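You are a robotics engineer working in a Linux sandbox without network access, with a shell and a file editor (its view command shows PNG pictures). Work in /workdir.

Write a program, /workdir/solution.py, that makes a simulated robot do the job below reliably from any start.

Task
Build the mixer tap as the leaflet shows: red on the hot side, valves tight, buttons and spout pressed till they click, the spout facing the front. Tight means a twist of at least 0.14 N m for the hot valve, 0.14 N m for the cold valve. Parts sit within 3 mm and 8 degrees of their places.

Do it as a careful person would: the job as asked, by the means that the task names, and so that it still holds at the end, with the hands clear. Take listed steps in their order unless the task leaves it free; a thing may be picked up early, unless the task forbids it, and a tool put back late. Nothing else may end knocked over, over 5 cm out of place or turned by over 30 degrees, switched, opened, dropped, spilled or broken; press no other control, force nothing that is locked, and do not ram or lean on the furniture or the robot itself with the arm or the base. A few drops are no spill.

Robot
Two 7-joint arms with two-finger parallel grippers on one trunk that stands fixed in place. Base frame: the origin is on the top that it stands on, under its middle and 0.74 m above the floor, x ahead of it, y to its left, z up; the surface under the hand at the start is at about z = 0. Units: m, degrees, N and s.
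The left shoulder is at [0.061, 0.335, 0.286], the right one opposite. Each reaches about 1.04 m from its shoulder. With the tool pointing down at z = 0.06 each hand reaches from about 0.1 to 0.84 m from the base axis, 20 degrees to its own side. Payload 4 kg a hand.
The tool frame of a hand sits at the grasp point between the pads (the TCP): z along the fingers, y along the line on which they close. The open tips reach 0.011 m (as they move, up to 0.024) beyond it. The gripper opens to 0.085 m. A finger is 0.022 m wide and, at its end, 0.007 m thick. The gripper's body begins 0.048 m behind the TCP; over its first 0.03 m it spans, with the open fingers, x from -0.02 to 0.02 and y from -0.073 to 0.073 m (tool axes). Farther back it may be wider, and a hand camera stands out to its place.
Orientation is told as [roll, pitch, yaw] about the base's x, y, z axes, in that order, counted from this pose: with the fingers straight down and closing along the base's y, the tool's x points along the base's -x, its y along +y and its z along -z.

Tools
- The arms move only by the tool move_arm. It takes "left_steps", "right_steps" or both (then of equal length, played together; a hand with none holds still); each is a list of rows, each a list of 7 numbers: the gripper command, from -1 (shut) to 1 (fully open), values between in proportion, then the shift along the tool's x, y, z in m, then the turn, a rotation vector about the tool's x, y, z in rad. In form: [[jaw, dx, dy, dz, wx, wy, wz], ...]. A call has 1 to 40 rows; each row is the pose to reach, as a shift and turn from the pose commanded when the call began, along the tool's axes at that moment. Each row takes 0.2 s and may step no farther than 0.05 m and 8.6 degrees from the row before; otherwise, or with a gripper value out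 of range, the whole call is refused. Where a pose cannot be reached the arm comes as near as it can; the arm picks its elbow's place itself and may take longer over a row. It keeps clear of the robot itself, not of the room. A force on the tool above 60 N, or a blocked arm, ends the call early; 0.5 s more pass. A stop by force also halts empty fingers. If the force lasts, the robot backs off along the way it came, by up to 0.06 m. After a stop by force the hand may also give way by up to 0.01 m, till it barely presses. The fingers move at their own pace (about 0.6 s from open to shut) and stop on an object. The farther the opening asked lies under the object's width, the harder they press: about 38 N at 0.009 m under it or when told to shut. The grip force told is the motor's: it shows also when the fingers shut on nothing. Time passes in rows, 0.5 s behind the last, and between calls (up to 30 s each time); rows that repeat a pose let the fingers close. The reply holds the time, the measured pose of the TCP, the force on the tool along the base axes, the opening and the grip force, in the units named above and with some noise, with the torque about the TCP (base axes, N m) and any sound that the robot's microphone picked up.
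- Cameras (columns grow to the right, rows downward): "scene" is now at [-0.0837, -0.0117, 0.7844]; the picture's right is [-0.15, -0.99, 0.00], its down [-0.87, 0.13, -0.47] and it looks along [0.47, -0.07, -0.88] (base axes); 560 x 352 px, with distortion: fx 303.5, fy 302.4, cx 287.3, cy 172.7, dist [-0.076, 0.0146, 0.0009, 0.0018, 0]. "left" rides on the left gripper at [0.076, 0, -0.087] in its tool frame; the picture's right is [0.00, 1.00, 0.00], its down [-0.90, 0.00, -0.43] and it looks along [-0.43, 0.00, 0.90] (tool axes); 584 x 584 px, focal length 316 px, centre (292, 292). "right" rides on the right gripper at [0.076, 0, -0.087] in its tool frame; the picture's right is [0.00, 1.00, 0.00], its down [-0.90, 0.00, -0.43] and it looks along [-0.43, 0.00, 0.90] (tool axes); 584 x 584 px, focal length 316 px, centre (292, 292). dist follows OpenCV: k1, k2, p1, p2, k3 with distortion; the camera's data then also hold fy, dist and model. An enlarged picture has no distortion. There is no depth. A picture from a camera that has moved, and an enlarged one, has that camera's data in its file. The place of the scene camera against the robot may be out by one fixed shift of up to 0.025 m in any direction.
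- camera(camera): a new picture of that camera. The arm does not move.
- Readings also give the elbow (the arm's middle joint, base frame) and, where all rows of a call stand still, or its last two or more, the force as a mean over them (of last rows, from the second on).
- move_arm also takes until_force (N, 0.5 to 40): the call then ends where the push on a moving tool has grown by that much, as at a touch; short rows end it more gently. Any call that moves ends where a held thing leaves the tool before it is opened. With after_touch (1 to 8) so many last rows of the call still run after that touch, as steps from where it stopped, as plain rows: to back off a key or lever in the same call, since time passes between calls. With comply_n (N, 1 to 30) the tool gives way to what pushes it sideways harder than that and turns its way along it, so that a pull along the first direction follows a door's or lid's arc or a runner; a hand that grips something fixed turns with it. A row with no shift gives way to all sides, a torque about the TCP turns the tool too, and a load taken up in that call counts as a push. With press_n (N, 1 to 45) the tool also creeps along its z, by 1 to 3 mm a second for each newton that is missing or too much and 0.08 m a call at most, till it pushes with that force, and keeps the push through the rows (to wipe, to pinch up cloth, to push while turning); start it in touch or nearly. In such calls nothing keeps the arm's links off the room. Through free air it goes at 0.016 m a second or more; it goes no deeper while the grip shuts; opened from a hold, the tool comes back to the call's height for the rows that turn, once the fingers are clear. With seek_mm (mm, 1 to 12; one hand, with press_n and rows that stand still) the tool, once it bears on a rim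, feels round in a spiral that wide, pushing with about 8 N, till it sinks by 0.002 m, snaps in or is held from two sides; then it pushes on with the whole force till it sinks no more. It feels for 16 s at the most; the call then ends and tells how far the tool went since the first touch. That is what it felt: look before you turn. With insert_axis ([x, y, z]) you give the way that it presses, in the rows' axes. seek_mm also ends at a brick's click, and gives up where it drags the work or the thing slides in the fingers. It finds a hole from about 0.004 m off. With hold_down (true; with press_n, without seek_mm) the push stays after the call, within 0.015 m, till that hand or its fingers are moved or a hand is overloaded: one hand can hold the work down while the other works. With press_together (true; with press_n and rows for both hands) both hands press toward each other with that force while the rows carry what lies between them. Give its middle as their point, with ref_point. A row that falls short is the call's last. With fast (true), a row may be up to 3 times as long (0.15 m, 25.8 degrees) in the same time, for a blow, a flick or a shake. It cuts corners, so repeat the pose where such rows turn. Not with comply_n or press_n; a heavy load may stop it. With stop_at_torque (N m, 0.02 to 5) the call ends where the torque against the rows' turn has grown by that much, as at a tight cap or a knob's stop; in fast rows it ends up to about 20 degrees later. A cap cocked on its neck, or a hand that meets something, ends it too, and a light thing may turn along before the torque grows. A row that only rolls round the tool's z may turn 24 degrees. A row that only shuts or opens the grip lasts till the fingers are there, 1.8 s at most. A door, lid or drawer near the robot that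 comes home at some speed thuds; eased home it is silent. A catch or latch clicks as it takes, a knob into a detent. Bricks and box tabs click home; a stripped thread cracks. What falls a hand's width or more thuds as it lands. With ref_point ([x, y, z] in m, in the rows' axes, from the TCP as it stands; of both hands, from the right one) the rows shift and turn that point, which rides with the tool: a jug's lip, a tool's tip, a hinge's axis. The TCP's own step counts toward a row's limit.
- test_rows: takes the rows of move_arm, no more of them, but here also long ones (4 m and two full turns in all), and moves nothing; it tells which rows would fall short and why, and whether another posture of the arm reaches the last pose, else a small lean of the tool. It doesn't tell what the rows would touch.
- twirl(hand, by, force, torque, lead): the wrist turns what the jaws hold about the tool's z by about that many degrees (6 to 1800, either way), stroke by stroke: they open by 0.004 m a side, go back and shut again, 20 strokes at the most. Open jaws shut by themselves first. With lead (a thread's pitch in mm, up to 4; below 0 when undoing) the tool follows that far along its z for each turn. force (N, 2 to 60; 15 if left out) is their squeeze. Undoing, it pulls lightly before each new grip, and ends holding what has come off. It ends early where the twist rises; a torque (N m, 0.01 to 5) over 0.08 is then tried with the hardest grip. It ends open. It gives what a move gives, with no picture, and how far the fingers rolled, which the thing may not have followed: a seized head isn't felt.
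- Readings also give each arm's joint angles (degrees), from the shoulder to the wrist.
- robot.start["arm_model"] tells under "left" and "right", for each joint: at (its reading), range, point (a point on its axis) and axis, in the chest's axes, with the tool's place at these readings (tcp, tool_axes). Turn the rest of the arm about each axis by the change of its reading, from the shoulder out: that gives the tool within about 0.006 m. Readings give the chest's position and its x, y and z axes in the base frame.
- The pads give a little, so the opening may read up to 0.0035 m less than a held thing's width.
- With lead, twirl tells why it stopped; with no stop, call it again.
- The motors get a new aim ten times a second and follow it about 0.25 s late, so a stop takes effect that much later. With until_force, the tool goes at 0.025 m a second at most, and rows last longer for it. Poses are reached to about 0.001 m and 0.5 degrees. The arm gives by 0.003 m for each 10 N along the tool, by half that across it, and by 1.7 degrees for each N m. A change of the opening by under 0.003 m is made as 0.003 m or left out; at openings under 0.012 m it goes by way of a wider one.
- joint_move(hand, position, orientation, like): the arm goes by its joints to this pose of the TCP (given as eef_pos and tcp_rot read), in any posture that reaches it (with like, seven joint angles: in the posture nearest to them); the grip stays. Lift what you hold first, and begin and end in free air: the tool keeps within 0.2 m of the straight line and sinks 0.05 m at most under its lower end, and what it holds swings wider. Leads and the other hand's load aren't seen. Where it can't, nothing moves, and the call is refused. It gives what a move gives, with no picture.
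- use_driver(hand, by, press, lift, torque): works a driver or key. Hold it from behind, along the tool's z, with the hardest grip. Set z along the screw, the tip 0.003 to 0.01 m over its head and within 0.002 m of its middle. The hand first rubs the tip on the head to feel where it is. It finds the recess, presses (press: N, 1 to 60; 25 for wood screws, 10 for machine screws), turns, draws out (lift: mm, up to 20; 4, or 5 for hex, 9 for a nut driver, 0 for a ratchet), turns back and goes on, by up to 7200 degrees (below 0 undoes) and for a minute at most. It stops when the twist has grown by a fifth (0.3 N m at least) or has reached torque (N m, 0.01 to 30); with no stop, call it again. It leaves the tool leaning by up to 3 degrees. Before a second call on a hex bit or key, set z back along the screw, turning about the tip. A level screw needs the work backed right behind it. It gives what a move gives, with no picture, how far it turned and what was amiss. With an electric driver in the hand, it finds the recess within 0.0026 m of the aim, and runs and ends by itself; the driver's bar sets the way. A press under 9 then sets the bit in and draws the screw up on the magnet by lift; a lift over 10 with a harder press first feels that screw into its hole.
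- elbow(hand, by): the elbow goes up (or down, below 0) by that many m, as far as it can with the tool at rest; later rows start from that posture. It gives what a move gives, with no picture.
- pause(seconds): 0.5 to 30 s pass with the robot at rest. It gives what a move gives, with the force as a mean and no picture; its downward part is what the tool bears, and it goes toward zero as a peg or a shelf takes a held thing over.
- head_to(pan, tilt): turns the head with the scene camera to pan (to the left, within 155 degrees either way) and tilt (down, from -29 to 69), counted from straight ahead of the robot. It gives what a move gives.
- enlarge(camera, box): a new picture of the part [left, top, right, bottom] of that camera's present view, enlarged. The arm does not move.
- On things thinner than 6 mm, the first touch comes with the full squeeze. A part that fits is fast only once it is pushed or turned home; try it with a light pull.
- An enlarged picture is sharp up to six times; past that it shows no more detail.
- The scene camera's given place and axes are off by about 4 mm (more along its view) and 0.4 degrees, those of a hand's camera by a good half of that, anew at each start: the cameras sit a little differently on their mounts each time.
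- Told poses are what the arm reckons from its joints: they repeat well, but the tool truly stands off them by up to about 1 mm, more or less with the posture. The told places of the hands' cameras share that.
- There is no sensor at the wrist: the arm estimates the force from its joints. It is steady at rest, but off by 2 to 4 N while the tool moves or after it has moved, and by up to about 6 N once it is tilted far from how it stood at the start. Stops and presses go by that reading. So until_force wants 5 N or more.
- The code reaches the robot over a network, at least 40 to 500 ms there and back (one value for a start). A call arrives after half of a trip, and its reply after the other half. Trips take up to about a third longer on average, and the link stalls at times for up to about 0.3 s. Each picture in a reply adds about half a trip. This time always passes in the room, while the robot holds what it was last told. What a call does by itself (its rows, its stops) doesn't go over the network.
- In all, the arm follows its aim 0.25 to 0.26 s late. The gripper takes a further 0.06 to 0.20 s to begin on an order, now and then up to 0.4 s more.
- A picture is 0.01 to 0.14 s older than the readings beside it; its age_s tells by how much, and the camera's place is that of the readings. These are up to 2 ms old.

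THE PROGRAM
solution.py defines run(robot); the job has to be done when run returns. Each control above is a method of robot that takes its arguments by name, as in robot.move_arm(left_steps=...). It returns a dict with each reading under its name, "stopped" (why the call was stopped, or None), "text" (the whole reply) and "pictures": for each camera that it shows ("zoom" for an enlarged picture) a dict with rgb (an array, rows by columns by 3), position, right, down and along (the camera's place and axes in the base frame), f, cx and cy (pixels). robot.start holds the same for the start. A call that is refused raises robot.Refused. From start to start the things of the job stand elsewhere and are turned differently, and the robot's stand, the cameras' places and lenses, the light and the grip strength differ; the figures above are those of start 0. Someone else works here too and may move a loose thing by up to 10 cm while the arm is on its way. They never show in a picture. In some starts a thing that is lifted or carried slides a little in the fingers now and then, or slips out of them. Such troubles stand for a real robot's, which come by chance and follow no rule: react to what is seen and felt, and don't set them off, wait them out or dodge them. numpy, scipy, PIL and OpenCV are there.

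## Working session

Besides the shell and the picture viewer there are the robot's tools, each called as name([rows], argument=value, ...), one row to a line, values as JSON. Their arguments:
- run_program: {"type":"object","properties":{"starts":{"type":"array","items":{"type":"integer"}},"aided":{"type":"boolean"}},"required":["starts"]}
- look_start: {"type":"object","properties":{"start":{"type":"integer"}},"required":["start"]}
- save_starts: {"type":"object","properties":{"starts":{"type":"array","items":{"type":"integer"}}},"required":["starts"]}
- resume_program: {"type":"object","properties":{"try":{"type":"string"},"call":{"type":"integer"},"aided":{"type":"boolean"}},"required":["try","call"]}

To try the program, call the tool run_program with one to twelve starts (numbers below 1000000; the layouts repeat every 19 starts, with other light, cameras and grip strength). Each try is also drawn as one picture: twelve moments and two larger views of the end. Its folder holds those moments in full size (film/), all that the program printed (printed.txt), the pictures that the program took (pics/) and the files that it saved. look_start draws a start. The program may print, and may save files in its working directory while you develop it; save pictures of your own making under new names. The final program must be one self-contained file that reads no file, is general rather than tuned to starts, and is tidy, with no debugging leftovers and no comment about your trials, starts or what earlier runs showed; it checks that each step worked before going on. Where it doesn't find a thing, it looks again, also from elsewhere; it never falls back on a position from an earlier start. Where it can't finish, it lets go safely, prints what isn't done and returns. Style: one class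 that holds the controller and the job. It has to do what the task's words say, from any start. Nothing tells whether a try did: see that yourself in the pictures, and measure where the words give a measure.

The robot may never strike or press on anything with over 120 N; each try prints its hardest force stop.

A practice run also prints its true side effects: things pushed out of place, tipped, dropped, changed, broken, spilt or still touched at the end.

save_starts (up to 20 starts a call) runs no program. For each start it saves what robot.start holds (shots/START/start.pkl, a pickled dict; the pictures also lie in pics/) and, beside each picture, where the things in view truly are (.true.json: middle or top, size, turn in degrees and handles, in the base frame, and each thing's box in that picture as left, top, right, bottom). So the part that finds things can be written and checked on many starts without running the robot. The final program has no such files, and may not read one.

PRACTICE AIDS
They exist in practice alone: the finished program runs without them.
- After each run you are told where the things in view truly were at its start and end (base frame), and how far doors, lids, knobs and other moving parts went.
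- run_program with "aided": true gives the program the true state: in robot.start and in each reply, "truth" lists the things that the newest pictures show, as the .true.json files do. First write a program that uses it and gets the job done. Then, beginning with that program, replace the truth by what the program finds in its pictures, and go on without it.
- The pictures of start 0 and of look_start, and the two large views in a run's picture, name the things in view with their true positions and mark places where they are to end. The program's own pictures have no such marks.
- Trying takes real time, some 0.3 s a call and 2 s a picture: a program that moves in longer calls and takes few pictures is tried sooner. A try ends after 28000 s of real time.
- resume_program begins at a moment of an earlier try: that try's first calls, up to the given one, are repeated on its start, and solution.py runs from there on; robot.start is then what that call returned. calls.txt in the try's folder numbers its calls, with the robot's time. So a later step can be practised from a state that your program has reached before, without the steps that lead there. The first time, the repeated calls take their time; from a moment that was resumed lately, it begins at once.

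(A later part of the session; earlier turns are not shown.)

```bash
cd /workdir && sed -n 268,362p src/p5.py
```

```text
        """Grasps a part so as to suit some goals, or else some resting places.

        One that does not stand upright is first seen from two sides by the hand that takes it.
        """
        kind = part.kind
        for _ in range(7):
            before = part.pose
            plan = self.plan_for(part, goals, holds) if part.views or tilt_of(before) < 10 else None
            if part.views and not plan:
                if not part.step:
                    self.nudge(part)
                break
            self.work_with(plan.hand if plan else self.hand_near(before[:3, 3]))
            ready = plan and (tilt_of(before) < 10 or self.hand in part.views)
            if ready:
                self.set_jaws(plan.opening)
                grasp = plan.grasps[self.travel(plan.grasps @ shift(z=-kind.stand_off), plan.joints, 2 * plan.strain)]
            else:
                self.aim_at(middle_of(kind, before), kind.size + 0.015)
            self.locate(part)
            if tint and part.tint not in (tint, None):
                raise RuntimeError('that is the one of the other colour')
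            if ready:
                grasp = followed(kind, before, part.pose) @ grasp
                distance, angle = apart(self.tool() @ shift(z=kind.stand_off), grasp)
                if distance < 0.0025 and angle < 4:
                    return self.grasp(part, grasp, plan)
        part.views = {}
        raise RuntimeError('there is no way to grasp it')

    def nudge(self, part):
        """Pushes or drags a part that cannot be grasped toward more room, with the tips of the shut fingers."""
        hull, foot = moved(part.pose, part.kind.shape.hull), middle_of(part.kind, part.pose)
        foot[2] = max(hull[:, 2].min(), *self.floor(foot)) + 0.004
        strokes = []
        for heading, way in zip(range(0, 360, 20), CIRCLE):
            track = hull + np.outer([0, 0.01, 0.02, NUDGE], way)[:, None] + [0, 0, 0.002]
            gaps = self.clearance(self.hand, track, 0, part)
            room = self.clearance(self.hand, foot + NUDGE * way + [[0, 0, 0.05]], 0, part)
            if gaps.min() > min(gaps[0], 0) - 0.001:
                strokes += [(shift(*foot + lead * way) @ turn('z', heading + yaw) @ turn(axis, lean) @ DOWN
                             @ shift(z=-tip_reach(0)), shift(*(NUDGE - min(lead, 0) / 2) * way),
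                             abs(lean) + 60 * (lead >= 0) + 3000 * max(lead, 0) - 8000 * room)
                            for lead, yaw, (axis, lean) in product(
                                (((hull - foot) @ way).min() - 0.016, 0, 0.008), range(0, 360, 90),
                                (('x', 0), ('x', -25), ('x', 25), ('y', -25), ('y', 25)))]
        if not strokes:
            return
        starts, ways, costs = map(np.array, zip(*strokes))
        rise = shift(z=hull[:, 2].max() - foot[2] + 0.03)
        index, joints, strain = self.workable(self.hand, [(rise @ starts, 0), (starts, 0), (ways @ starts, 0)], part)
        self.lost_track = True
        self.set_jaws(0)
        best = index[self.travel(rise @ starts[index], joints, strain + costs[index])]
        self.feel(starts[best])
        self.feel(ways[best] @ self.tool(), 2 * TOUCH)
        self.slide(rise @ self.tool())

    def grasp(self, part, pose, plan):
        part.views, self.stand_off = {}, part.kind.stand_off
        if self.creep_up(pose, -pose[:3, 2], (0.016, 0.006, 0)):
            if apart(self.tool(), pose)[0] > 0.003:
                self.lost_track = True
                raise RuntimeError('the fingers met something')
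            self.slide(shift(z=0.0008) @ self.tool())
        if not self.close_on(plan.grip.width):
            self.set_jaws(plan.grip.width + GAPS[0])
            raise RuntimeError('the fingers did not close on it')
        self.clicked &= bool(part.step)
        in_hand = inv(self.tool()) @ pose @ inv(plan.grip.tool)
        self.held = Record(part=part, goals=plan.goals, in_hand=in_hand, as_taken=in_hand, in_sight=False,
                           gap=GAPS[-1], taken_at=self.tool(), setbacks=0)

    def lift(self):
        start, part = self.tool(), self.held.part
        rise = self.headroom(part, start @ self.held.in_hand)
        if self.feel(shift(z=0.015) @ start, 12):
            self.let_go()
            self.forget(part)
            raise RuntimeError('it does not come up freely')
        self.slide(shift(z=rise) @ start, 0.02, rest=2)
        self.check_hold()

    def carry(self):
        """Brings the held part over one of its goals, and gives that goal in the base frame."""
        held = self.held
        for _ in range(3):
            for held.gap in GAPS:
                ends, hovers, joints, strain = self.ways_to_put(self.hand, held.part, held.goals, held.in_hand,
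                                                                self.opening(), held.gap, -0.004)
                if len(ends):
                    break
            else:
                raise RuntimeError('it cannot be set down as it is held')
            best = self.travel(hovers, joints, strain)
```

```bash
cd /workdir && cat src/p4.py
```

```text
# ----------------------------------------------------------------------------------- the job

TOUCH = 7            # N of push that count as a touch
TIGHT = 0.3          # N m: well over the twist asked for, as the wrist feels it only roughly
THREAD_PITCH = 1.5   # mm
GAPS = (0.009, 0.004)  # by how much the fingers open wider than a part, with room and without
HOVER = 0.14         # the height at which a part waits over its place
NUDGE = 0.04         # how far a part is pushed where there is no room to grasp it
CONVINCING = 0.42    # support from which a part counts as seen
CLEAR = 0.05         # evidence from which a part counts as found, rather than as a faint lead
TRIES = 14           # how often a step is taken up before the job is left undone


class TapBuilder:
    """Drives the two arms and the cameras, and builds the tap with them."""

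    def __init__(self, robot):
        self.robot = robot
        self.readings = robot.start
        self.lenses = robot.start['pictures']
        self.mounts = {camera: HERE for camera in ('scene', *HANDS)}
        self.drift = {hand: np.zeros(3) for hand in HANDS}
        self.jaws = {hand: FULLY_OPEN for hand in HANDS}
        self.parked = set()
        self.rest_joints = {}
        self.trail = []
        self.hand = 'left'
        self.stand_off = 0
        self.held = None
        self.slipped = None
        self.clicked = False
        self.bench = None
        self.bench_for = {}
        self.leaflet = None
        self.hot_side = None
        self.parts = []
        self.false_leads = []
        self.lost_track = True

    # ---- controls and readings

    def call(self, control, **arguments):
        reply = getattr(self.robot, control)(**arguments)
        self.readings = {**self.readings, **reply}
        sounds = [line for line in reply['text'].splitlines() if line.startswith('heard')]
        self.clicked |= any('snap' in sound or 'click' in sound for sound in sounds)
        if self.held and ('left the tool' in (reply['stopped'] or '') or self.opening() < 0.003):
            self.held.part.pose = self.tool() @ self.held.in_hand
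            self.slipped, self.held, self.lost_track = self.held.part, None, True
            raise RuntimeError('it slipped out of the fingers')
        return reply

    def tool(self, hand=None):
        """A hand's pose, reckoned so that it agrees with the told place of its camera."""
        hand = hand or self.hand
        pose = shift(*self.readings[hand + '_eef_pos'] + self.drift[hand])
        pose[:3, :3] = Rotation.from_euler('xyz', self.readings[hand + '_tcp_rot'], degrees=True).as_matrix()
        return pose @ DOWN

    def joints(self, hand=None):
        return np.array(self.readings[(hand or self.hand) + '_joint angles'], float)

    def opening(self, hand=None):
        return self.readings[(hand or self.hand) + '_opening']

    def play(self, steps, wider=0, **options):
        """Moves the working hand through these shifts and turns. Tells why it stopped, if it did."""
        jaws = np.clip(2 * (np.full(len(steps), self.jaws[self.hand]) + wider) / FULLY_OPEN - 1, -1, 1)
        self.parked.discard(self.hand)
        return self.call('move_arm', **{self.hand + '_steps': np.c_[jaws, steps].tolist()}, **options)['stopped']

    def set_jaws(self, opening):
        if abs(opening - self.jaws[self.hand]) > 0.001:
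            self.jaws[self.hand] = opening
            self.play(np.zeros((1, 6)))

    def close_on(self, width):
        """Shuts the fingers by small steps, as a blow would tilt a part. Tells whether they hold this width."""
        openings = [*np.arange(self.jaws[self.hand] - 0.0031, max(width - 0.011, 0.012), -0.0031), 0]
        self.jaws[self.hand] = 0.0
        self.play(np.zeros((len(openings), 6)), np.array(openings))
        return abs(self.opening() - width) < 0.005

    def slide(self, goal, stride=0.03, rest=0, **options):
        """Moves the tool straight to a pose. Tells why it stopped, if it did."""
        way = as_step(inv(self.tool()) @ goal)
        count = int(min(max(norm(way[:3]) / stride, np.degrees(norm(way[3:])) / 7) + 1, 38))
        stopped = self.play([way * min(k / count, 1) for k in range(1, count + rest + 1)], **options)
        if not options and (stopped or apart(self.tool(), goal)[0] > 0.012):
            raise RuntimeError(f'the arm did not get there ({stopped})')
        return stopped

    def feel(self, goal, force=TOUCH):
        """Creeps to a pose, or as far as a touch. Tells whether it touched."""
        return bool(self.slide(goal, 0.003, until_force=force))

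    def creep_up(self, goal, backward, distances):
        """Creeps toward a pose by stages, each of which takes out the error of the last. Tells whether it touched."""
        return any(self.feel(shift(*distance * np.array(backward)) @ goal) for distance in distances)

    # ---- keeping clear of things

    def floor(self, points):
        """The height of what lies under these points: table, board or tap body."""
        local = moved(inv(self.bench), points)[..., None, :2]
        return ((abs(local - BLOCKS[:, :2]) < BLOCKS[:, 2:4]).all(-1) * BLOCKS[:, 4]).max(-1)

    def things(self, without=None):
        """Cylinders round the posts of the bench and round the parts."""
        return np.concatenate([moved_cylinders(self.bench, POSTS)]
                              + [solids_of(part) for part in self.parts if part is not without])

    def clearance(self, hand, centres, radii, without=None):
        """The least gap between a group of spheres (the last axis of groups) and anything around."""
        other = 'left' if hand == 'right' else 'right'
        posture = self.joints(other) if hand == self.hand else self.rest_joints[other]
        cylinders = np.r_[TRUNK, arm_cylinders(other, posture)]
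        gaps = np.minimum(centres[..., 2], SURE_WIDTH - abs(centres[..., 1]))
        if self.bench is not None:
            cylinders = np.r_[cylinders, self.things(without)]
            x, y, z = np.moveaxis(moved(inv(self.bench @ self.leaflet), centres), -1, 0)
            leaflet = np.max([z * np.cos(LEAFLET_SLOPE) - (x + 0.008) * np.sin(LEAFLET_SLOPE), z - LEAFLET_TOP,
                              abs(y) - LEAFLET_WIDTH / 2 - 0.02], 0)
            x, y, z = np.moveaxis(moved(inv(self.bench), centres), -1, 0)
            blocks = [np.maximum(np.maximum(abs(x - bx) - dx, abs(y - by) - dy), z - top)
                      for bx, by, dx, dy, top in BLOCKS]
            gaps = np.min([z, SIDE_WALL - 0.01 - abs(y), BACK_WALL - 0.01 - x, leaflet, *blocks], 0)
        points = centres.reshape(-1, 3)
        ends = cylinders[:, :6].reshape(-1, 2, 3)
        near = ((ends.min(1) < points.max(0) + 0.18) & (ends.max(1) > points.min(0) - 0.18)).all(1)
        return (np.minimum(gaps, cylinder_gaps(centres, cylinders[near])) - radii).min(-1)

    def headroom(self, part, pose):
        """How far a part has to rise from this pose to be clear above its neighbours."""
        hull, things = moved(pose, part.kind.shape.hull), self.things(part)
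        near = norm(things[:, None, 3:5] - hull[:, :2], axis=2).min(1) < 0.05 + things[:, 6]
        return max(np.max(things[near][:, [2, 5]], initial=0) - hull[:, 2].min() + 0.02, 0.04)

    def workable(self, hand, stations, without=None, least=0.0001):
        """Which of several courses the hand can follow, each through (tool poses, opening) stations.

        Gives the indices of these courses, and for each its joint angles at the first station and
        their strain, posture by posture.
        """
        index = np.flatnonzero(stations[0][0][:, 2, 2] < 0.1)
        for tools, opening in stations[::-1]:
            if len(index):
                centres, radii = hand_spheres(opening)
                index = index[self.clearance(hand, moved(tools[index], centres), radii, without) > least]
        if not len(index):
            return index, np.zeros((0, 7)), np.zeros(0)
        joints, strain = map(np.array, zip(*(postures(hand, tools[index]) for tools, _ in stations)))
        strain = np.where(abs(joints - joints[0])[..., 4:].max((0, -1)) < 75, strain.max(0), np.inf)
        course, posture = np.nonzero(np.isfinite(strain))
        if len(course):
            free = self.clearance(hand, *arm_spheres(hand, joints[:, course, posture][[0, -1]])).min(0) > 0
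            course, posture = course[free], posture[free]
        return index[course], joints[0, course, posture], strain[course, posture]

    def gaps_on(self, path):
        """The clearance of the working hand with its load, and that of its arm, along a path of joint angles."""
        tools = links(self.hand, path)[3]
        error = (self.tool() - links(self.hand, self.joints())[3])[:3, 3]
        tools[:, :3, 3] += np.outer(np.maximum(1 - abs(path - self.joints()).max(1) / 40, 0), error)
        centres, radii = hand_spheres(self.opening())
        if self.held:
            load = moved(self.held.in_hand, self.held.part.kind.shape.hull)
            centres, radii = np.r_[centres, load], np.r_[radii, np.full(len(load), 0.003)]
        return np.array([self.clearance(self.hand, moved(tools, centres), radii, self.held and self.held.part),
                         self.clearance(self.hand, *arm_spheres(self.hand, path)) + 0.015])

    def is_free(self, route):
        """Whether a route through these joint angles keeps well clear, or else about as clear as its ends are."""
        gaps = self.gaps_on(path_through(route))
        return (gaps.T >= np.minimum(gaps[:, [0, -1]].min(1) - 0.003, 0.015)).all()

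    def detour_to(self, goal):
        """A free route that is found by growing trees of moves from both ends till they meet, or None."""
        ends, chance = np.array([self.joints(), goal]), np.random.default_rng(int(self.readings['clock']))
        end_gaps = self.gaps_on(ends)[..., None] - 0.003

        def free_stretch(a, b):
            path = path_through([a, b])
            need = np.minimum((end_gaps + 0.0004 * abs(path - ends[:, None]).max(2)).min(1), 0.015)
            blocked = (self.gaps_on(path) < need).any(0) | (links(self.hand, path)[3][:, 2, 3] > 0.55)
            return path[max(blocked.argmax() - 2, 0)] if blocked.any() else b

        trees = [[[end]] for end in ends]
        for attempt in range(300):
            aim = np.clip(chance.normal(ends[attempt % 2], [25, 20, 25, 20, 70, 50, 70]), JOINT_LOW + 8, JOINT_HIGH - 8)
            for tree in trees[::(-1) ** attempt]:
                branch = min(tree, key=lambda branch: norm((branch[-1] - aim) * [3, 3, 2, 2, 1, 1, 0.5]))
                aim = free_stretch(branch[-1], aim)
                tree.append([*branch, aim])
            if np.array_equal(trees[0][-1][-1], trees[1][-1][-1]):
                route, ahead = [ends[0]], [*trees[0][-1][1:], *trees[1][-1][-2::-1]]
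                while ahead:
                    skip = max(i for i, node in enumerate(ahead) if not i or free_stretch(route[-1], node) is node)
                    route, ahead = [*route, ahead[skip]], ahead[skip + 1:]
                return route
        return None

    def routes_to(self, goal):
        """Routes from the present joint angles to others: straight, raised at the ends, drawn in, or swung up."""
        def nearest(tool, joints):
            options, strain = (a[0] for a in postures(self.hand, tool[None]))
            cost = abs(options - joints).max(1) + 0.2 * strain
            return [options[cost.argmin()]] if np.isfinite(cost.min()) else []

        def raised(joints, rise):
            return nearest(shift(z=rise) @ links(self.hand, joints)[3], joints) if rise else []

        start = self.joints()
        for first, last in sorted(product((0, 0.05, 0.1, 0.18), repeat=2), key=lambda r: sum(r) + 0.1 * all(r)):
            yield [start, *raised(start, first), *raised(goal, last), goal]
        for inward in (0.08, 0.16):
            yield [start, *nearest(shift(y=-inward * HANDS[self.hand]) @ self.tool(), start), goal]
        for swing, rise in product((15, 30, 45), (0, 0.08)):
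            first, last = [start, *raised(start, rise)], [*raised(goal, rise), goal]
            yield [*first, first[-1] - swing * np.eye(7)[1], last[0] - swing * np.eye(7)[1], *last]
        yield [start, *raised(start, 0.1), *nearest(self.rest_pose(), goal), *raised(goal, 0.1), goal]

    def travel(self, tools, joints, costs):
        """Takes the working hand through free air to the handiest of some poses, each with its posture and cost.

        Gives the index of that pose.
        """
        order = np.argsort(abs(joints - self.joints()).max(1) + costs)
        for devious, i in [*product([False], order[:16]), *product([True], order[:3])]:
            distance, angle = apart(self.tool(), tools[i])
            if distance < 0.02 and angle < 15 and abs(joints[i] - self.joints()).max() < 30:
                self.slide(tools[i], rest=1)
                return i
            routes = filter(self.is_free, self.routes_to(joints[i]))
            route = self.detour_to(joints[i]) if devious else next(routes, None)
            if route and all(map(self.swing, route[:-2], route[1:])) and self.swing(*route[-2:], tools[i]):
                self.trail += route[:-1]
                return i
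        raise RuntimeError('there is no free way for the arm')

    def swing(self, start, end, tool=None):
        """Moves the arm from some joint angles to others, or exactly to their tool pose. Tells whether it got there.

        A sweep that strays far from the straight line, or that is refused, is made in halves.
        """
        path, sweep = links(self.hand, np.linspace(start, end, 13))[3], abs(end - start).max()
        strays = path[:, :3, 3] - np.linspace(*path[[0, -1], :3, 3], len(path))
        if sweep < 110 and norm(strays, axis=1).max() < 0.17 and path[:, 2, 3].min() > min(path[[0, -1], 2, 3]) - 0.04:
            pose = path[-1] if tool is None else tool
            orientation = Rotation.from_matrix((pose @ DOWN)[:3, :3]).as_euler('xyz', degrees=True)
            self.parked.discard(self.hand)
            with suppress(self.robot.Refused):
                reply = self.call('joint_move', hand=self.hand, position=(pose[:3, 3] - self.drift[self.hand]).tolist(),
                                  orientation=orientation.tolist(), like=end.tolist())
                if reply['stopped']:
                    raise RuntimeError(reply['stopped'])
                return True
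        halfway = (start + end) / 2
        return sweep > 20 and self.swing(start, halfway) and self.swing(halfway, end, tool)

    def reach(self, tools, costs=0):
        """Travels to the handiest of these tool poses."""
        index, joints, strain = self.workable(self.hand, [(tools, self.opening())], self.held and self.held.part)
        if not len(index):
            raise RuntimeError('that is out of reach')
        self.travel(tools[index], joints, strain + (np.zeros(len(tools)) + costs)[index])

    def rest_pose(self):
        side = HANDS[self.hand]
        return shift(0.38, 0.36 * side, 0.36) @ turn('z', 90 * side) @ DOWN

    def park(self, *hands):
        """Takes these hands out of the way. An arm that finds no way there first goes back the way it came."""
        for self.hand in sorted(set(hands) - self.parked, key=lambda hand: hand != self.hand):
            while self.hand not in self.parked:
                try:
                    self.reach(self.rest_pose()[None])
                    self.parked.add(self.hand)
                except RuntimeError:
                    if not self.trail or not self.swing(self.joints(), self.trail.pop()):
                        raise
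            self.rest_joints[self.hand], self.trail = self.joints(), []

    def work_with(self, hand):
        self.park(*set(HANDS) - {hand})
        self.hand = hand
        self.bench = self.bench_for.get(hand, self.bench)

    def hand_near(self, point):
        return 'left' if point[1] > self.bench[1, 3] / 2 else 'right'

    # ---- looking

    def enlarged(self, camera, box):
        picture = self.call('enlarge', camera=camera, box=[int(edge) for edge in box])['pictures']['zoom']
        told = np.eye(4)
        told[:3] = np.c_[picture['right'], picture['down'], picture['along'], picture['position']]
        if camera in HANDS:
            self.drift[camera] += (told - self.tool(camera) @ HAND_CAMERA)[:3, 3]
        return make_view(picture['rgb'], picture['f'], (picture['cx'], picture['cy']), told @ self.mounts[camera],
                         self.opening(camera) if camera in HANDS else None)

    def overview(self):
        return self.enlarged('scene', (0, 0, *self.lenses['scene']['rgb'].shape[1::-1]))

    def scene_view(self, points):
        """A sharp view from the head of all that lies between these points."""
        corners, size = project(self.overview(), points), np.array(self.lenses['scene']['rgb'].shape[1::-1])
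        tile = size // 4
        first = np.clip(corners.min(0), 0, size - tile)
        last = np.clip(corners.max(0) - tile, first, size - tile)
        counts = np.ceil((last - first) / (tile - 12)).astype(int) + 1
        return stitched([self.enlarged('scene', (x, y, x + tile[0], y + tile[1]))
                         for x, y in product(*(np.linspace(*span).astype(int) for span in zip(first, last, counts)))])

    def box_round(self, point, radius):
        """The box in the working hand's picture round a point, or None if it is not well in view."""
        lens = self.lenses[self.hand]
        view = make_view(None, lens['f'], (lens['cx'], lens['cy']), self.tool() @ HAND_CAMERA)
        middle, size = project(view, point), min(lens['rgb'].shape[:2])
        half = int(np.clip(1.15 * radius * magnification(view, point), size / 12 + 1, size / 2))
        if (abs(middle - size / 2) > 0.45 * size).any():
            return None
        middle = np.clip(middle, half, size - half).astype(int)
        return np.r_[middle - half, middle + half]

    def close_up(self, point, radius):
        box = self.box_round(point, radius)
        if box is None:
            raise RuntimeError('it is out of the picture')
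        return self.enlarged(self.hand, box)

    def aim_at(self, point, radius, earlier=()):
        """Brings the hand camera to bear on a point, from another side than the earlier views."""
        ray = np.array([-0.22, 0, 0.975])
        tools, costs = [], []
        for yaw, pitch, roll, far in product(range(0, 360, 30), (-35, 0, 25), (-30, 0, 30), (0, 0.07)):
            tool = turn('z', yaw) @ turn('y', pitch) @ turn('x', roll) @ DOWN
            sight = tool[:3, :3] @ ray
            tool[:3, 3] = point - (0.14 + 1.4 * radius + far) * sight - tool[:3, :3] @ HAND_CAMERA[:3, 3]
            alike = max([sight @ unit(point - view.camera[:3, 3]) for view in earlier], default=0)
            tools.append(tool)
            costs.append(0.8 * (abs(pitch) + abs(roll)) + 400 * far + 2000 * max(alike - 0.87, 0))
        self.reach(np.array(tools), costs)
        self.call('pause', seconds=0.5)

    # ---- finding the bench

    def find_bench(self):
        """Finds the board, the body and the leaflet roughly, with the scene camera."""
        self.mounts['scene'] = HERE
        self.park(*HANDS)
        self.call('head_to', pan=0, tilt=62)
        self.call('pause', seconds=0.5)
        view = self.overview()
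        cell = 0.005
        grid = np.moveaxis(np.mgrid[-0.05:0.8:cell, -0.7:0.7:cell, 0.012:0.013][..., 0], 0, -1)
        wood = is_wood(sample(view.rgb, project(view, grid))).astype(float)
        inner, outer = (ndimage.uniform_filter(wood, (np.add(BOARD_SIZE, rim) / cell).astype(int)) for rim in (0, 0.06))
        x, y, _ = grid[np.unravel_index((outer - inner).argmax(), wood.shape)]
        guesses = shift(x, y) @ turn('z', np.arange(-20, 21, 2)) @ shift(-BOARD_MIDDLE)
        poses, scores = slide_over(BENCH, view, guesses, 0.04)
        pose, (seen,) = fit(BENCH, [view], poses[scores.argmax()], [0.02] * 3 + [0.003, 0.003, 0.03], (8, 5, 3, 2))
        if seen < 0.3:
            raise RuntimeError('the board is not to be seen')
        near = self.scene_view(moved(pose, 1.4 * BODY.hull))
        pose, _ = fit(BENCH, [view, near], pose, [0.002] * 3 + [0.003] * 3, FINE[:3])
        self.bench, self.leaflet = shift(*pose[:2, 3]) @ turn('z', heading_of(pose)), leaflet_in(view, pose)
        return view, pose

    def calibrate(self, hand):
        """Finds how this hand's camera sits on its mount, and the body as this arm reckons it."""
        self.work_with(hand)
        side, views = HANDS[hand], []
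        self.mounts[hand] = HERE
        for y, z, yaw in ((0.06, 0.25, 90), (0.05, 0.16, 15), (0.07, 0.16, 165), (0, 0.25, 165)):
            self.reach((self.bench @ shift(0, side * y, z) @ turn('z', side * yaw) @ DOWN)[None])
            self.call('pause', seconds=0.5)
            middle = moved(self.bench, np.array([0, side * 0.035, 0.065]))[0]
            views.append(self.close_up(middle, 0.075 if views else 0.12))
            if len(views) == 1:
                (pose,), _ = slide_over(BODY, cropped(views[0], middle, 0.16, 0.001), self.bench[None], 0.04)
                self.bench, _ = fit(BODY, views, pose, [0.005, 0.005, 1e-4, 1e-5, 1e-5, 0.01], (3, 2, 1))

        def seen_pose(x, view):
            return inv(view.camera @ as_pose(x)) @ self.bench @ as_pose(np.r_[x[6:9], 0, 0, x[9]])

        spread = [0.003] * 3 + [0.005] * 3 + [0.004, 0.004, 0.0005, 0.01]
        x = align(BODY, views, seen_pose, spread, (3, 2, 1.5, 1, 0.6, 0.4))
        if min(support(BODY, view, seen_pose(x, view)) for view in views) < CONVINCING:
            raise RuntimeError('the tap body is not to be seen clearly')
        self.mounts[hand] = as_pose(x)
        self.bench = self.bench_for[hand] = self.bench @ as_pose(np.r_[x[6:9], 0, 0, x[9]])
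        hues = [hue_at(view, moved(self.bench, DOTS[side])) for view in views]
        if any(hues):
            self.hot_side = side if hues.count('red') > hues.count('blue') else -side

    def get_bearings(self):
        view, bench_in_view = self.find_bench()
        for hand in ('right', 'left'):
            self.calibrate(hand)
        if self.hot_side is None:
            raise RuntimeError('the red and blue dots are not to be seen')
        self.mounts['scene'] = inv(view.camera) @ self.bench @ inv(bench_in_view) @ view.camera
```

```bash
cd /workdir && cat src/p3.py
```

```text
# ------------------------------------------------------------------------ the tap and its bench
# The bench frame lies on the table under the middle of the tap body, with the front toward -x.
# A part's frame lies in the middle of its foot, with z up along its axis.

HERE = np.eye(4)
SEAT_SPAN = 0.076
BOARD_MIDDLE, BOARD_SIZE = 0.06, (0.26, 0.68)
SIDE_WALL, BACK_WALL, FRONT_EDGE = 0.595, 0.43, -0.365
SURE_WIDTH = 0.49  # room to either side of the robot that is taken to be free till the bench is found
LEAFLET_SLOPE, LEAFLET_WIDTH, LEAFLET_TOP = np.radians(58), 0.42, 0.27
# Blocks that stand on the table, as middle x and y, half sizes and top: board, body, its plate, the spout's
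# cradle, and the rests of washers and valves.
BLOCKS = np.array([(60, 0, 130, 340, 12), (0, 0, 45, 125, 38), (0, 0, 28, 104, 48),
                   (90.5, 94, 17, 4, 20), (90.5, 23, 17, 4, 20), (135, -34, 4, 17, 20),
                   (-25, 185, 10.5, 10.5, 21), (-25, -185, 10.5, 10.5, 21),
                   (50, 185, 8, 8, 14.5), (50, -185, 8, 8, 14.5)]) / 1000


def upright(x, y, *steps):
    """Cylinders on one upright axis, each given as radius, foot and top in mm."""
    return [(x, y, foot, x, y, top, radius) for radius, foot, top in steps]


BOSS_POSTS = np.array(upright(0, 0, (16, 0, 78)) + [
    post for y in (-76, 76) for post in upright(0, y, (18.3, 0, 66), (11, 0, 68.8))]) / 1000
RESTS = np.array([(x, y, 0) for x in (-25, 50) for y in (-185, 185)]) / 1000
POSTS = np.r_[BOSS_POSTS, np.array([
    post for side in (-1, 1) for post in upright(-25, 185 * side, (15, 0, 21), (11, 0, 25))
    + upright(50, 185 * side, (12.5, 0, 28.5)) + upright(60, 275 * side, (4, 0, 24))]) / 1000]

SEAT = [(8.5, 46, 0), (19, 46, 0), (19, 64.5), (17.5, 66), (11, 66, 0.7), (11, 68.3, 0.7), (10.5, 68.8, 0.7),
        (9, 68.8), (8.5, 68.3)]
SOCKET = [(8.5, 46, 0), (16, 46, 0), (16, 76.8), (14.8, 78), (9.7, 78), (8.5, 76.8)]
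WASHER = [(12, 0.1, 0.3), (16.5, 0.1, 0.3), (17, 0.6), (17, 3.4), (16.5, 3.9, 0.5), (12, 3.9, 0.5), (11.5, 3.4),
          (11.5, 0.6)]
STEM = [(0, 34.7), (4, 34.7, 0.5), (4, 61.5, 0.5), (3, 63.2, 0.5), (0, 63.2)]
VALVE = [(0, 0), (6, 0, 0.5), (7, 1, 0.5), (7, 14.5, 0), (14.5, 14.5, 0), (14.9, 15.7), (14, 18, 0, 0), (14, 31.8, 1.5),
         (13.2, 34.7)] + STEM[1:]
COVER = [(20, 0), (24.6, 0, 0.5), (24.6, 3.7), (22.7, 5.5), (22.8, 35.2, 0), (22, 38.4, 0), (19.6, 41.9), (18.4, 42.6),
         (12.8, 47), (5.5, 47), (5.5, 44.3, 0.5), (20, 36, 0)]
HUB = [(5.7, 0), (9.8, 0), (11, 1.2), (11, 16.8), (9.8, 18), (5.7, 18), (4.5, 16.8), (4.5, 1.2)]
SPOKE = [(0, 10), (4.2, 10, 0), (3.7, 19, 0), (5, 22, 0), (5.8, 24.5, 0), (4.6, 26.5, 0), (3.1, 28.2, 0.5), (0, 28.2)]
BUTTON = [(4.2, 0), (9.9, 0, 0.5), (10.5, 0.5), (10.5, 5.8), (9.7, 6.1, 0.7, 0), (9.7, 8, 0, 0), (10.5, 8.6),
          (10.5, 8.9), (8.2, 12), (0, 12), (0, 6), (4.2, 6, 0)]
RING = [(17, 0), (24, 0), (24, 7.7), (19.6, 14), (16.8, 14)]
RISER = [(0, 0), (6.6, 0), (7.6, 1), (7.6, 5), (7.6, 7), (7.6, 12), (7.6, 13.8), (7.6, 22, 0.5), (12.2, 22, 0.5),
         (13.2, 23), (13.2, 28.6), (12.2, 29.6), (9.4, 29.6, 0.5), (9.4, 134, 0), (0, 134)]
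STANDING_RISER = [(0, 29.6), (9.4, 29.6, 0), (9.4, 134, 0), (0, 134)]
OUTLET = [(0, 0), (10.5, 0), (11.5, 1), (11.5, 19), (0, 19)]
BEND = [(0, -7.7), (9.4, -7.7, 0), (9.4, 7.7, 0), (0, 7.7)]

BOSSES = [(SOCKET, HERE), (SEAT, shift(y=SEAT_SPAN)), (SEAT, shift(y=-SEAT_SPAN))]
SPOKES = [(SPOKE, shift(z=0.0115) @ turn('z', a) @ turn('y', 90)) for a in (0, 90, 180, 270)]
ARC = [(BEND, shift(-0.0438, 0, 0.134) @ turn('y', -a) @ shift(0.0433)) for a in range(9, 180, 18)]
SPOUT = [(RISER, HERE), (OUTLET, shift(-0.0876, 0, 0.11))] + ARC

STANDING_SPOUT = make_shape([(STANDING_RISER, HERE)] + SPOUT[1:], discount=0.25)
CAPPED_HANDLE = make_shape([(HUB, HERE), (BUTTON, shift(z=0.019))] + SPOKES)
BODY = make_shape(BOSSES)
BENCH = make_shape(BOSSES, [[(x + dx * a, y + dy * b, top) for a, b in ((-1, -1), (1, -1), (1, 1), (-1, 1))]
                            for x, y, dx, dy, top in 1000 * BLOCKS[:2]], gap=0.003)
DOTS = {side: np.array([(-35.6 + x, 91.5 * side + y, 38) for x, y in product((-2, 0, 2), repeat=2)]) / 1000
        for side in (-1, 1)}

LEANS = (0, 10, 20, 32, 45, 55, 65, 80, 90, 115, 125, 135, 160, 180)


def grips(width, height, depths, leans=LEANS, spins=(0,), shifts=(0,), about=HERE, cost=0):
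    """Ways to hold a part, each with the tool's pose in the part's frame.

    The jaws close across the part's axis (or that of the pose about), at the given height and spin. The
    fingers lean from that axis, reach past it by one of the depths, and may be shifted sideways (all in mm).
    """
    return [Record(width=width / 1000,
                   cost=cost + 1.5 * min(abs(lean), 90) + 25 * depths.index(depth) + 3 * abs(aside),
                   tool=(about @ turn('z', spin) @ shift(z=height / 1000) @ turn('y', lean) @ DOWN
                         @ shift(aside / 1000, 0, depth / 1000 - tip_reach(width / 1000))))
            for spin, lean, depth, aside in product(spins, sorted({*leans, *(-a for a in leans)}), depths, shifts)
            if lean or not aside]


def make_kind(name, pieces, solids, holds, onto, home, entry, tilts, lays, spins=(0,), tint=None, discount=1,
              **traits):
    """A kind of part.

    onto lists the profiles that show at its place, each with its height. home and entry are the
    heights of its foot when it is put there, and where it first meets the tap. It may be found resting
    at the tilts and spins given, and be laid down at the tilts in lays. tint lists radius and height of
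    rings just over its red or blue.
    """
    shape = make_shape(pieces, discount=discount)
    size = norm(shape.hull - shape.middle, axis=1).max()
    cell = float(np.clip(size / 30, 0.0006, 0.002))
    bearings = 0.9 * size / min(cell, 0.001)
    rests = [turn('z', heading) @ turn('y', tilt) @ turn('z', spin) for tilt, spin in product(tilts, spins)
             for heading in np.linspace(0, 360, int(bearings * np.sin(np.radians(tilt)) + 1), False)]
    rings = tint and np.concatenate([radius * CIRCLE + [0, 0, z] for radius, z in tint]) / 1000
    traits = {'period': 15,           # a spin by this much makes no difference to it
              'aligned': False,       # whether it has to end square with the body
              'headings': range(0, 360, traits.get('period', 15)),  # at which it may be put on
              'racked': False,        # whether it comes on a rest
              'fastening': None,
              'travel': 0,            # how far its fastening draws it in
              'overshoot': 0.004,     # how far under its home the hand aims in putting it on
              'slack': 0.002,         # by how much its height on its place may seem to differ
              'play': 0.002,          # how far off the middle it still finds its way on
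              'stand_off': 0.05,      # how far behind a grasp the open hand is clear of it
              'seated_grips': holds,  # for turning and fastening it on its place
              'rough_grips': [],      # good enough only for laying it down elsewhere
              'colours': ('red', 'blue') if tint else (None, None), **traits}
    return Record(name=name, shape=shape, size=size, cell=cell, solids=np.array(solids) / 1000, grips=holds,
                  place=make_shape([(profile, shift(z=z / 1000)) for profile, z in onto]), home=home / 1000,
                  entry=entry / 1000, rests=np.array(rests), lays=lays, spins=spins, tint=rings, **traits)


ASIDE = (0, -6, 6)
KINDS = [
    make_kind('washer', [(WASHER, HERE)], upright(0, 0, (17, 0, 4)),
              grips(34, 2, (2.2, 1.5, 0.8), LEANS[:4], shifts=ASIDE), [(SEAT, 0)], 66, 68.8,
              (0, 20, 40, 65, 90), (0, 45), tint=[(14.5, 4.7), (14.5, -0.7), (17.5, 2)], colours=('red', 'red'),
              racked=True, slack=0.0015, play=0.001, rough_grips=grips(34, 2, (6,), (45, 65, 90, 115))),
    make_kind('valve', [(VALVE, HERE)], upright(0, 0, (8, 0, 15), (15.5, 14.5, 35), (4, 35, 63)),
              grips(27.5, 26, (6, 3), LEANS[:9]), [(SEAT, 0), (WASHER, 66)], 61, 70,
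              (0, 72, 90, 108), (90,), tint=[(7, 35.5), (11.5, 35.5), (14.3, 33.5)], period=60, fastening='thread',
              racked=True, travel=0.0045, overshoot=0.0085, seated_grips=grips(27.5, 26, (6, 3), (0,)),
              rough_grips=grips(27.5, 26, (6, 3), (108, 125)) + grips(14, 4, (4,), (72, 90, 108), cost=20)
              + grips(8, 52, (3,), (72, 90, 108), cost=40)
              + grips(63, 0, (3,), (0, 20), (90,), about=shift(z=0.0316) @ turn('y', 90), cost=160)),
    make_kind('cover', [(COVER, HERE)], upright(0, 0, (23.5, 0, 41), (17, 41, 47)),
              grips(47, 28, (10, 5)), [(SEAT, 0), (VALVE, 56.5)], 48, 78,
              (0, 15, 30, 45, 90, 180), (0, 90)),
    make_kind('handle', [(HUB, HERE)] + SPOKES,
              upright(0, 0, (11, 0, 18)) + [(-28.5, 0, 11.5, 28.5, 0, 11.5, 5.5), (0, -28.5, 11.5, 0, 28.5, 11.5, 5.5)],
              grips(36, 11.5, (8.5, 5), (0, 10), [45]) + grips(38, 11.5, (8.5, 7), (20,), [45])
              + grips(41.5, 11.5, (9.5,), (32,), [45], cost=30) + grips(57, 11.5, (7, 4), shifts=ASIDE, cost=30),
              [(COVER, 48), (STEM, 56.5)], 95, 119.5,
              (0, 15, 30, 45, 150, 180), (0, 35, 50, 65, 75), range(0, 90, 15), period=90, aligned=True,
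              rough_grips=grips(36, 11.5, (5,), (180,), [45]) + grips(57, 11.5, (3,), (115, 125), shifts=(-8, 8))
              + [grip for roll in (0, -15, 15, -30, 30, 180)
                 for grip in grips(11.6, 0, (5, 3), (0, 20), (0, 180), cost=abs(roll),
                                   about=shift(0.027, 0, 0.0115) @ turn('x', roll))]),
    make_kind('button', [(BUTTON, HERE)], upright(0, 0, (10.5, 0, 12)),
              grips(21, 6, (4.2, 2.5), shifts=ASIDE), [(HUB, 95), (STEM, 56.5)], 114, 119.5,
              (0, 25, 90, 180), (0, 35, 50, 90), tint=[(5, 12.7), (9.3, 11.6), (10.7, 9.7)], fastening='snap',
              slack=0.0025, play=0.0015),
    make_kind('ring', [(RING, HERE)], upright(0, 0, (24, 0, 14)),
              grips(48, 6, (4, 2.5), shifts=ASIDE), [(SOCKET, 0)], 48, 78,
              (0, 15, 30, 45, 90, 135, 160, 180), (0, 35, 50, 65, 90), play=0.0015),
    make_kind('spout', SPOUT,
              upright(0, 0, (8, 0, 22), (13.5, 22, 30), (10, 30, 134)) + upright(-88, 0, (11.5, 110, 134))
              + [(*1000 * moved(pose, np.array([[0, 0, -0.008], [0, 0, 0.008]])).ravel(), 10) for _, pose in ARC],
              grips(19.5, 102, (13, 10, 7, 4), (40, 50, 65, 80, 90), (-90, 90)), [(SOCKET, 0), (RING, 48)], 58, 78,
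              (90,), (90,), (-90, 90), discount=0.5, period=360, aligned=True, headings=range(-75, 76, 15),
              fastening='snap', travel=0.0015, overshoot=-0.001, slack=0.004, stand_off=0.08,
              seated_grips=grips(19.5, 140, (12,), (0,), (0, 180)))]


def leaflet_in(view, bench):
    """The frame in the middle of the leaflet's foot, in that of the bench: where paper begins and wood ends."""
    across = np.arange(-0.25, 0.251, 0.005)
    frames = np.array([shift(x, y) @ turn('z', yaw) for x, y, yaw in
                       product(np.arange(0.2, 0.26, 0.003), np.arange(-0.15, 0.151, 0.006), range(-5, 6))])
    strips = np.array([[(x, y, z) for y in across] for x, z in ((-0.005, 0), (0.004, 0.006), (0.025, 0.035))])
    points = moved(bench @ frames, strips.reshape(-1, 3))
    before, on, above = np.split(~is_wood(sample(view.rgb, project(view, points))), 3, 1)
    within = abs(across) < LEAFLET_WIDTH / 2
    return frames[np.argmax(1.0 * (on & ~before) @ within + above @ (2.0 * within - 1))]


def sides_of(kind):
    return (0,) if kind.name in ('ring', 'spout') else (1, -1)


def make_steps(hot_side):
    """The leaflet's steps in order. The sides of a pair take turns at coming first, which saves a change of hands."""
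    steps, below = [], {}
    for number, kind in enumerate(KINDS):
        for side in sides_of(kind)[::(-1) ** number]:
            axis = shift(y=side * SEAT_SPAN)
            steps.append(Record(kind=kind, title={hot_side: 'hot ', -hot_side: 'cold ', 0: ''}[side] + kind.name,
                                tint=kind.colours[side != hot_side], axis=axis, below=below.get(side),
                                place=axis @ shift(z=kind.home),
                                goals=axis @ shift(z=kind.home) @ turn('z', kind.headings),
                                captive=STANDING_SPOUT if kind.name == 'spout' else None,
                                part=None, fast=False, done=False, tries=0, turnovers=0))
            below[side] = steps[-1]
    return steps


def make_part(kind, pose, tint=None, evidence=0):
    """A loose part. Once on its place it has a step; views holds each hand's latest pictures of it."""
    return Record(kind=kind, pose=pose, tint=tint, evidence=evidence, step=None, views={}, failures=0)


def middle_of(kind, pose):
    return moved(pose, kind.shape.middle)[..., 0, :]


def solids_of(part):
    return moved_cylinders(part.pose, part.kind.solids)


def followed(kind, before, after):
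    """The least motion that takes a part from one pose to another, given its symmetry."""
    period = kind.period if kind.aligned else 1e-3
    spin = heading_of(inv(before) @ after)
    return after @ turn('z', wrapped(spin, period) - spin) @ inv(before)


def slid_poses(kind, pose, pads):
    """Poses into which a held part may have slid, or swung about the line on which the pads close."""
    step = min(np.degrees(0.005 / kind.size), 9)
    swings = pads @ turn('y', np.arange(-36, 36.1, step)) @ inv(pads) @ pose
    spins = turn('z', np.arange(-60, 61, 12) if kind.period == 360 else [0])
    drops = [shift(*drop * way) for drop, way in product(np.arange(-0.004, 0.03, 2 * kind.cell + 0.003),
                                                         (pads[:3, 2], DOWN[:3, 2]))]
    return (np.array(drops)[:, None, None] @ swings[:, None] @ spins).reshape(-1, 4, 4)


def touches_pads(kind, in_hand, opening):
    """Whether a part lies against both pads, for each of these poses in the tool's frame."""
    pad = np.array([(x, 1, tip_reach(opening) - back) for x, back in product((-0.009, 0, 0.009), np.arange(9) * 0.004)])
    gaps = [cylinder_gaps(moved(inv(in_hand), pad * [1, side * opening / 2, 1]), kind.solids) for side in (1, -1)]
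    return np.min(gaps, -1).max(0) < 0.002 + kind.cell


def tint_of(kind, pose, view):
    if kind.tint is None:
        return None
    eye = moved(inv(pose), view.camera[:3, 3])[0]
    hue = hue_at(view, moved(pose, kind.tint[~self_hidden(kind.shape, kind.tint, eye)]))
    return hue if hue in kind.colours else None


def favour(poses):
    """A head start for the poses in which parts rest most often: upright, or else lying or upside down."""
    tilt = tilt_of(poses)
    return 0.05 * (tilt < 8) + 0.04 * (abs(wrapped(tilt, 90)) < 8)


def varied_best(poses, scores, count):
    """The best few of some scored poses that are not alike."""
    chosen = []
    for i in np.argsort(-scores)[:12 * count]:
        if len(chosen) < count and all(poses[i, :3, 2] @ poses[j, :3, 2] < 0.97
                                       or norm(poses[i, :3, 3] - poses[j, :3, 3]) > 0.004 for j in chosen):
            chosen.append(i)
    return poses[chosen], scores[chosen]


def best_fit(kind, views, guesses, rise, tip, widths=FINE, floor=None):
    """The pose of a resting part, fitted from the best of some guesses, and its support in the last view.

    rise and tip tell how far off its height and its tilt (rad) may be. A part that nearly stands
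    upright or on its head is taken to do so, and one that is near the floor to rest on it.
    """
    def fitted(guess, height, tilt):
        new, supports = fit(kind.shape, views, guess, [0.006, 0.006, height, tilt, tilt, 0.2], widths)
        return Record(pose=new, seen=supports[-1], merit=np.mean(supports))

    def standing(found):
        colourless = kind.tint is not None and tilt_of(found.pose) < 50 and not tint_of(kind, found.pose, views[-1])
        return found.merit + favour(found.pose) - 0.1 * colourless

    best = max((fitted(guess, rise, tip) for guess in guesses), key=standing)
    pose, middle = best.pose, middle_of(kind, best.pose)
    if abs(wrapped(tilt_of(pose), 180)) < 10:
        righting = as_pose(np.r_[middle, np.cross(pose[:3, 2], [0, 0, np.sign(pose[2, 2])])])
        pose, tip = righting @ shift(*-middle) @ pose, 1e-6
    hull = moved(pose, kind.shape.hull)
    foot = hull[:, 2].min()
    sink = floor(hull[hull[:, 2] < foot + 0.002]).max() - foot if floor else np.inf
    if abs(sink) < 0.006:
        ray = middle - views[-1].camera[:3, 3]
        pose, rise = shift(*sink * ray / ray[2]) @ pose, 0.0003 + 0.006 * tip
    settled = fitted(pose, rise, tip)
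    best = settled if settled.merit > best.merit - 0.05 else best
    return best.pose, best.seen


def captive_fit(shape, kind, view, place, heading):
    """The pose and the support of a part that can only turn and rock on its place, probably at this heading."""
    poses = place @ turn('z', [heading, *range(0, kind.period, 5)])
    near = cropped(view, moved(place, shape.middle * [0, 0, 1])[0], 1.3 * kind.size, kind.cell)
    scores = slide_over(shape, near, poses, 0.004, False)[1]
    fits = [fit(shape, [view], guess, [0.0005, 0.0005, 0.0005, 0.02, 0.02, 0.1], (4, *FINE), np.array([0, 0, 0.012]))
            for guess in poses[[0, scores.argmax()]]]
    pose, (seen,) = max(fits, key=lambda result: result[1])
    return pose, seen
```

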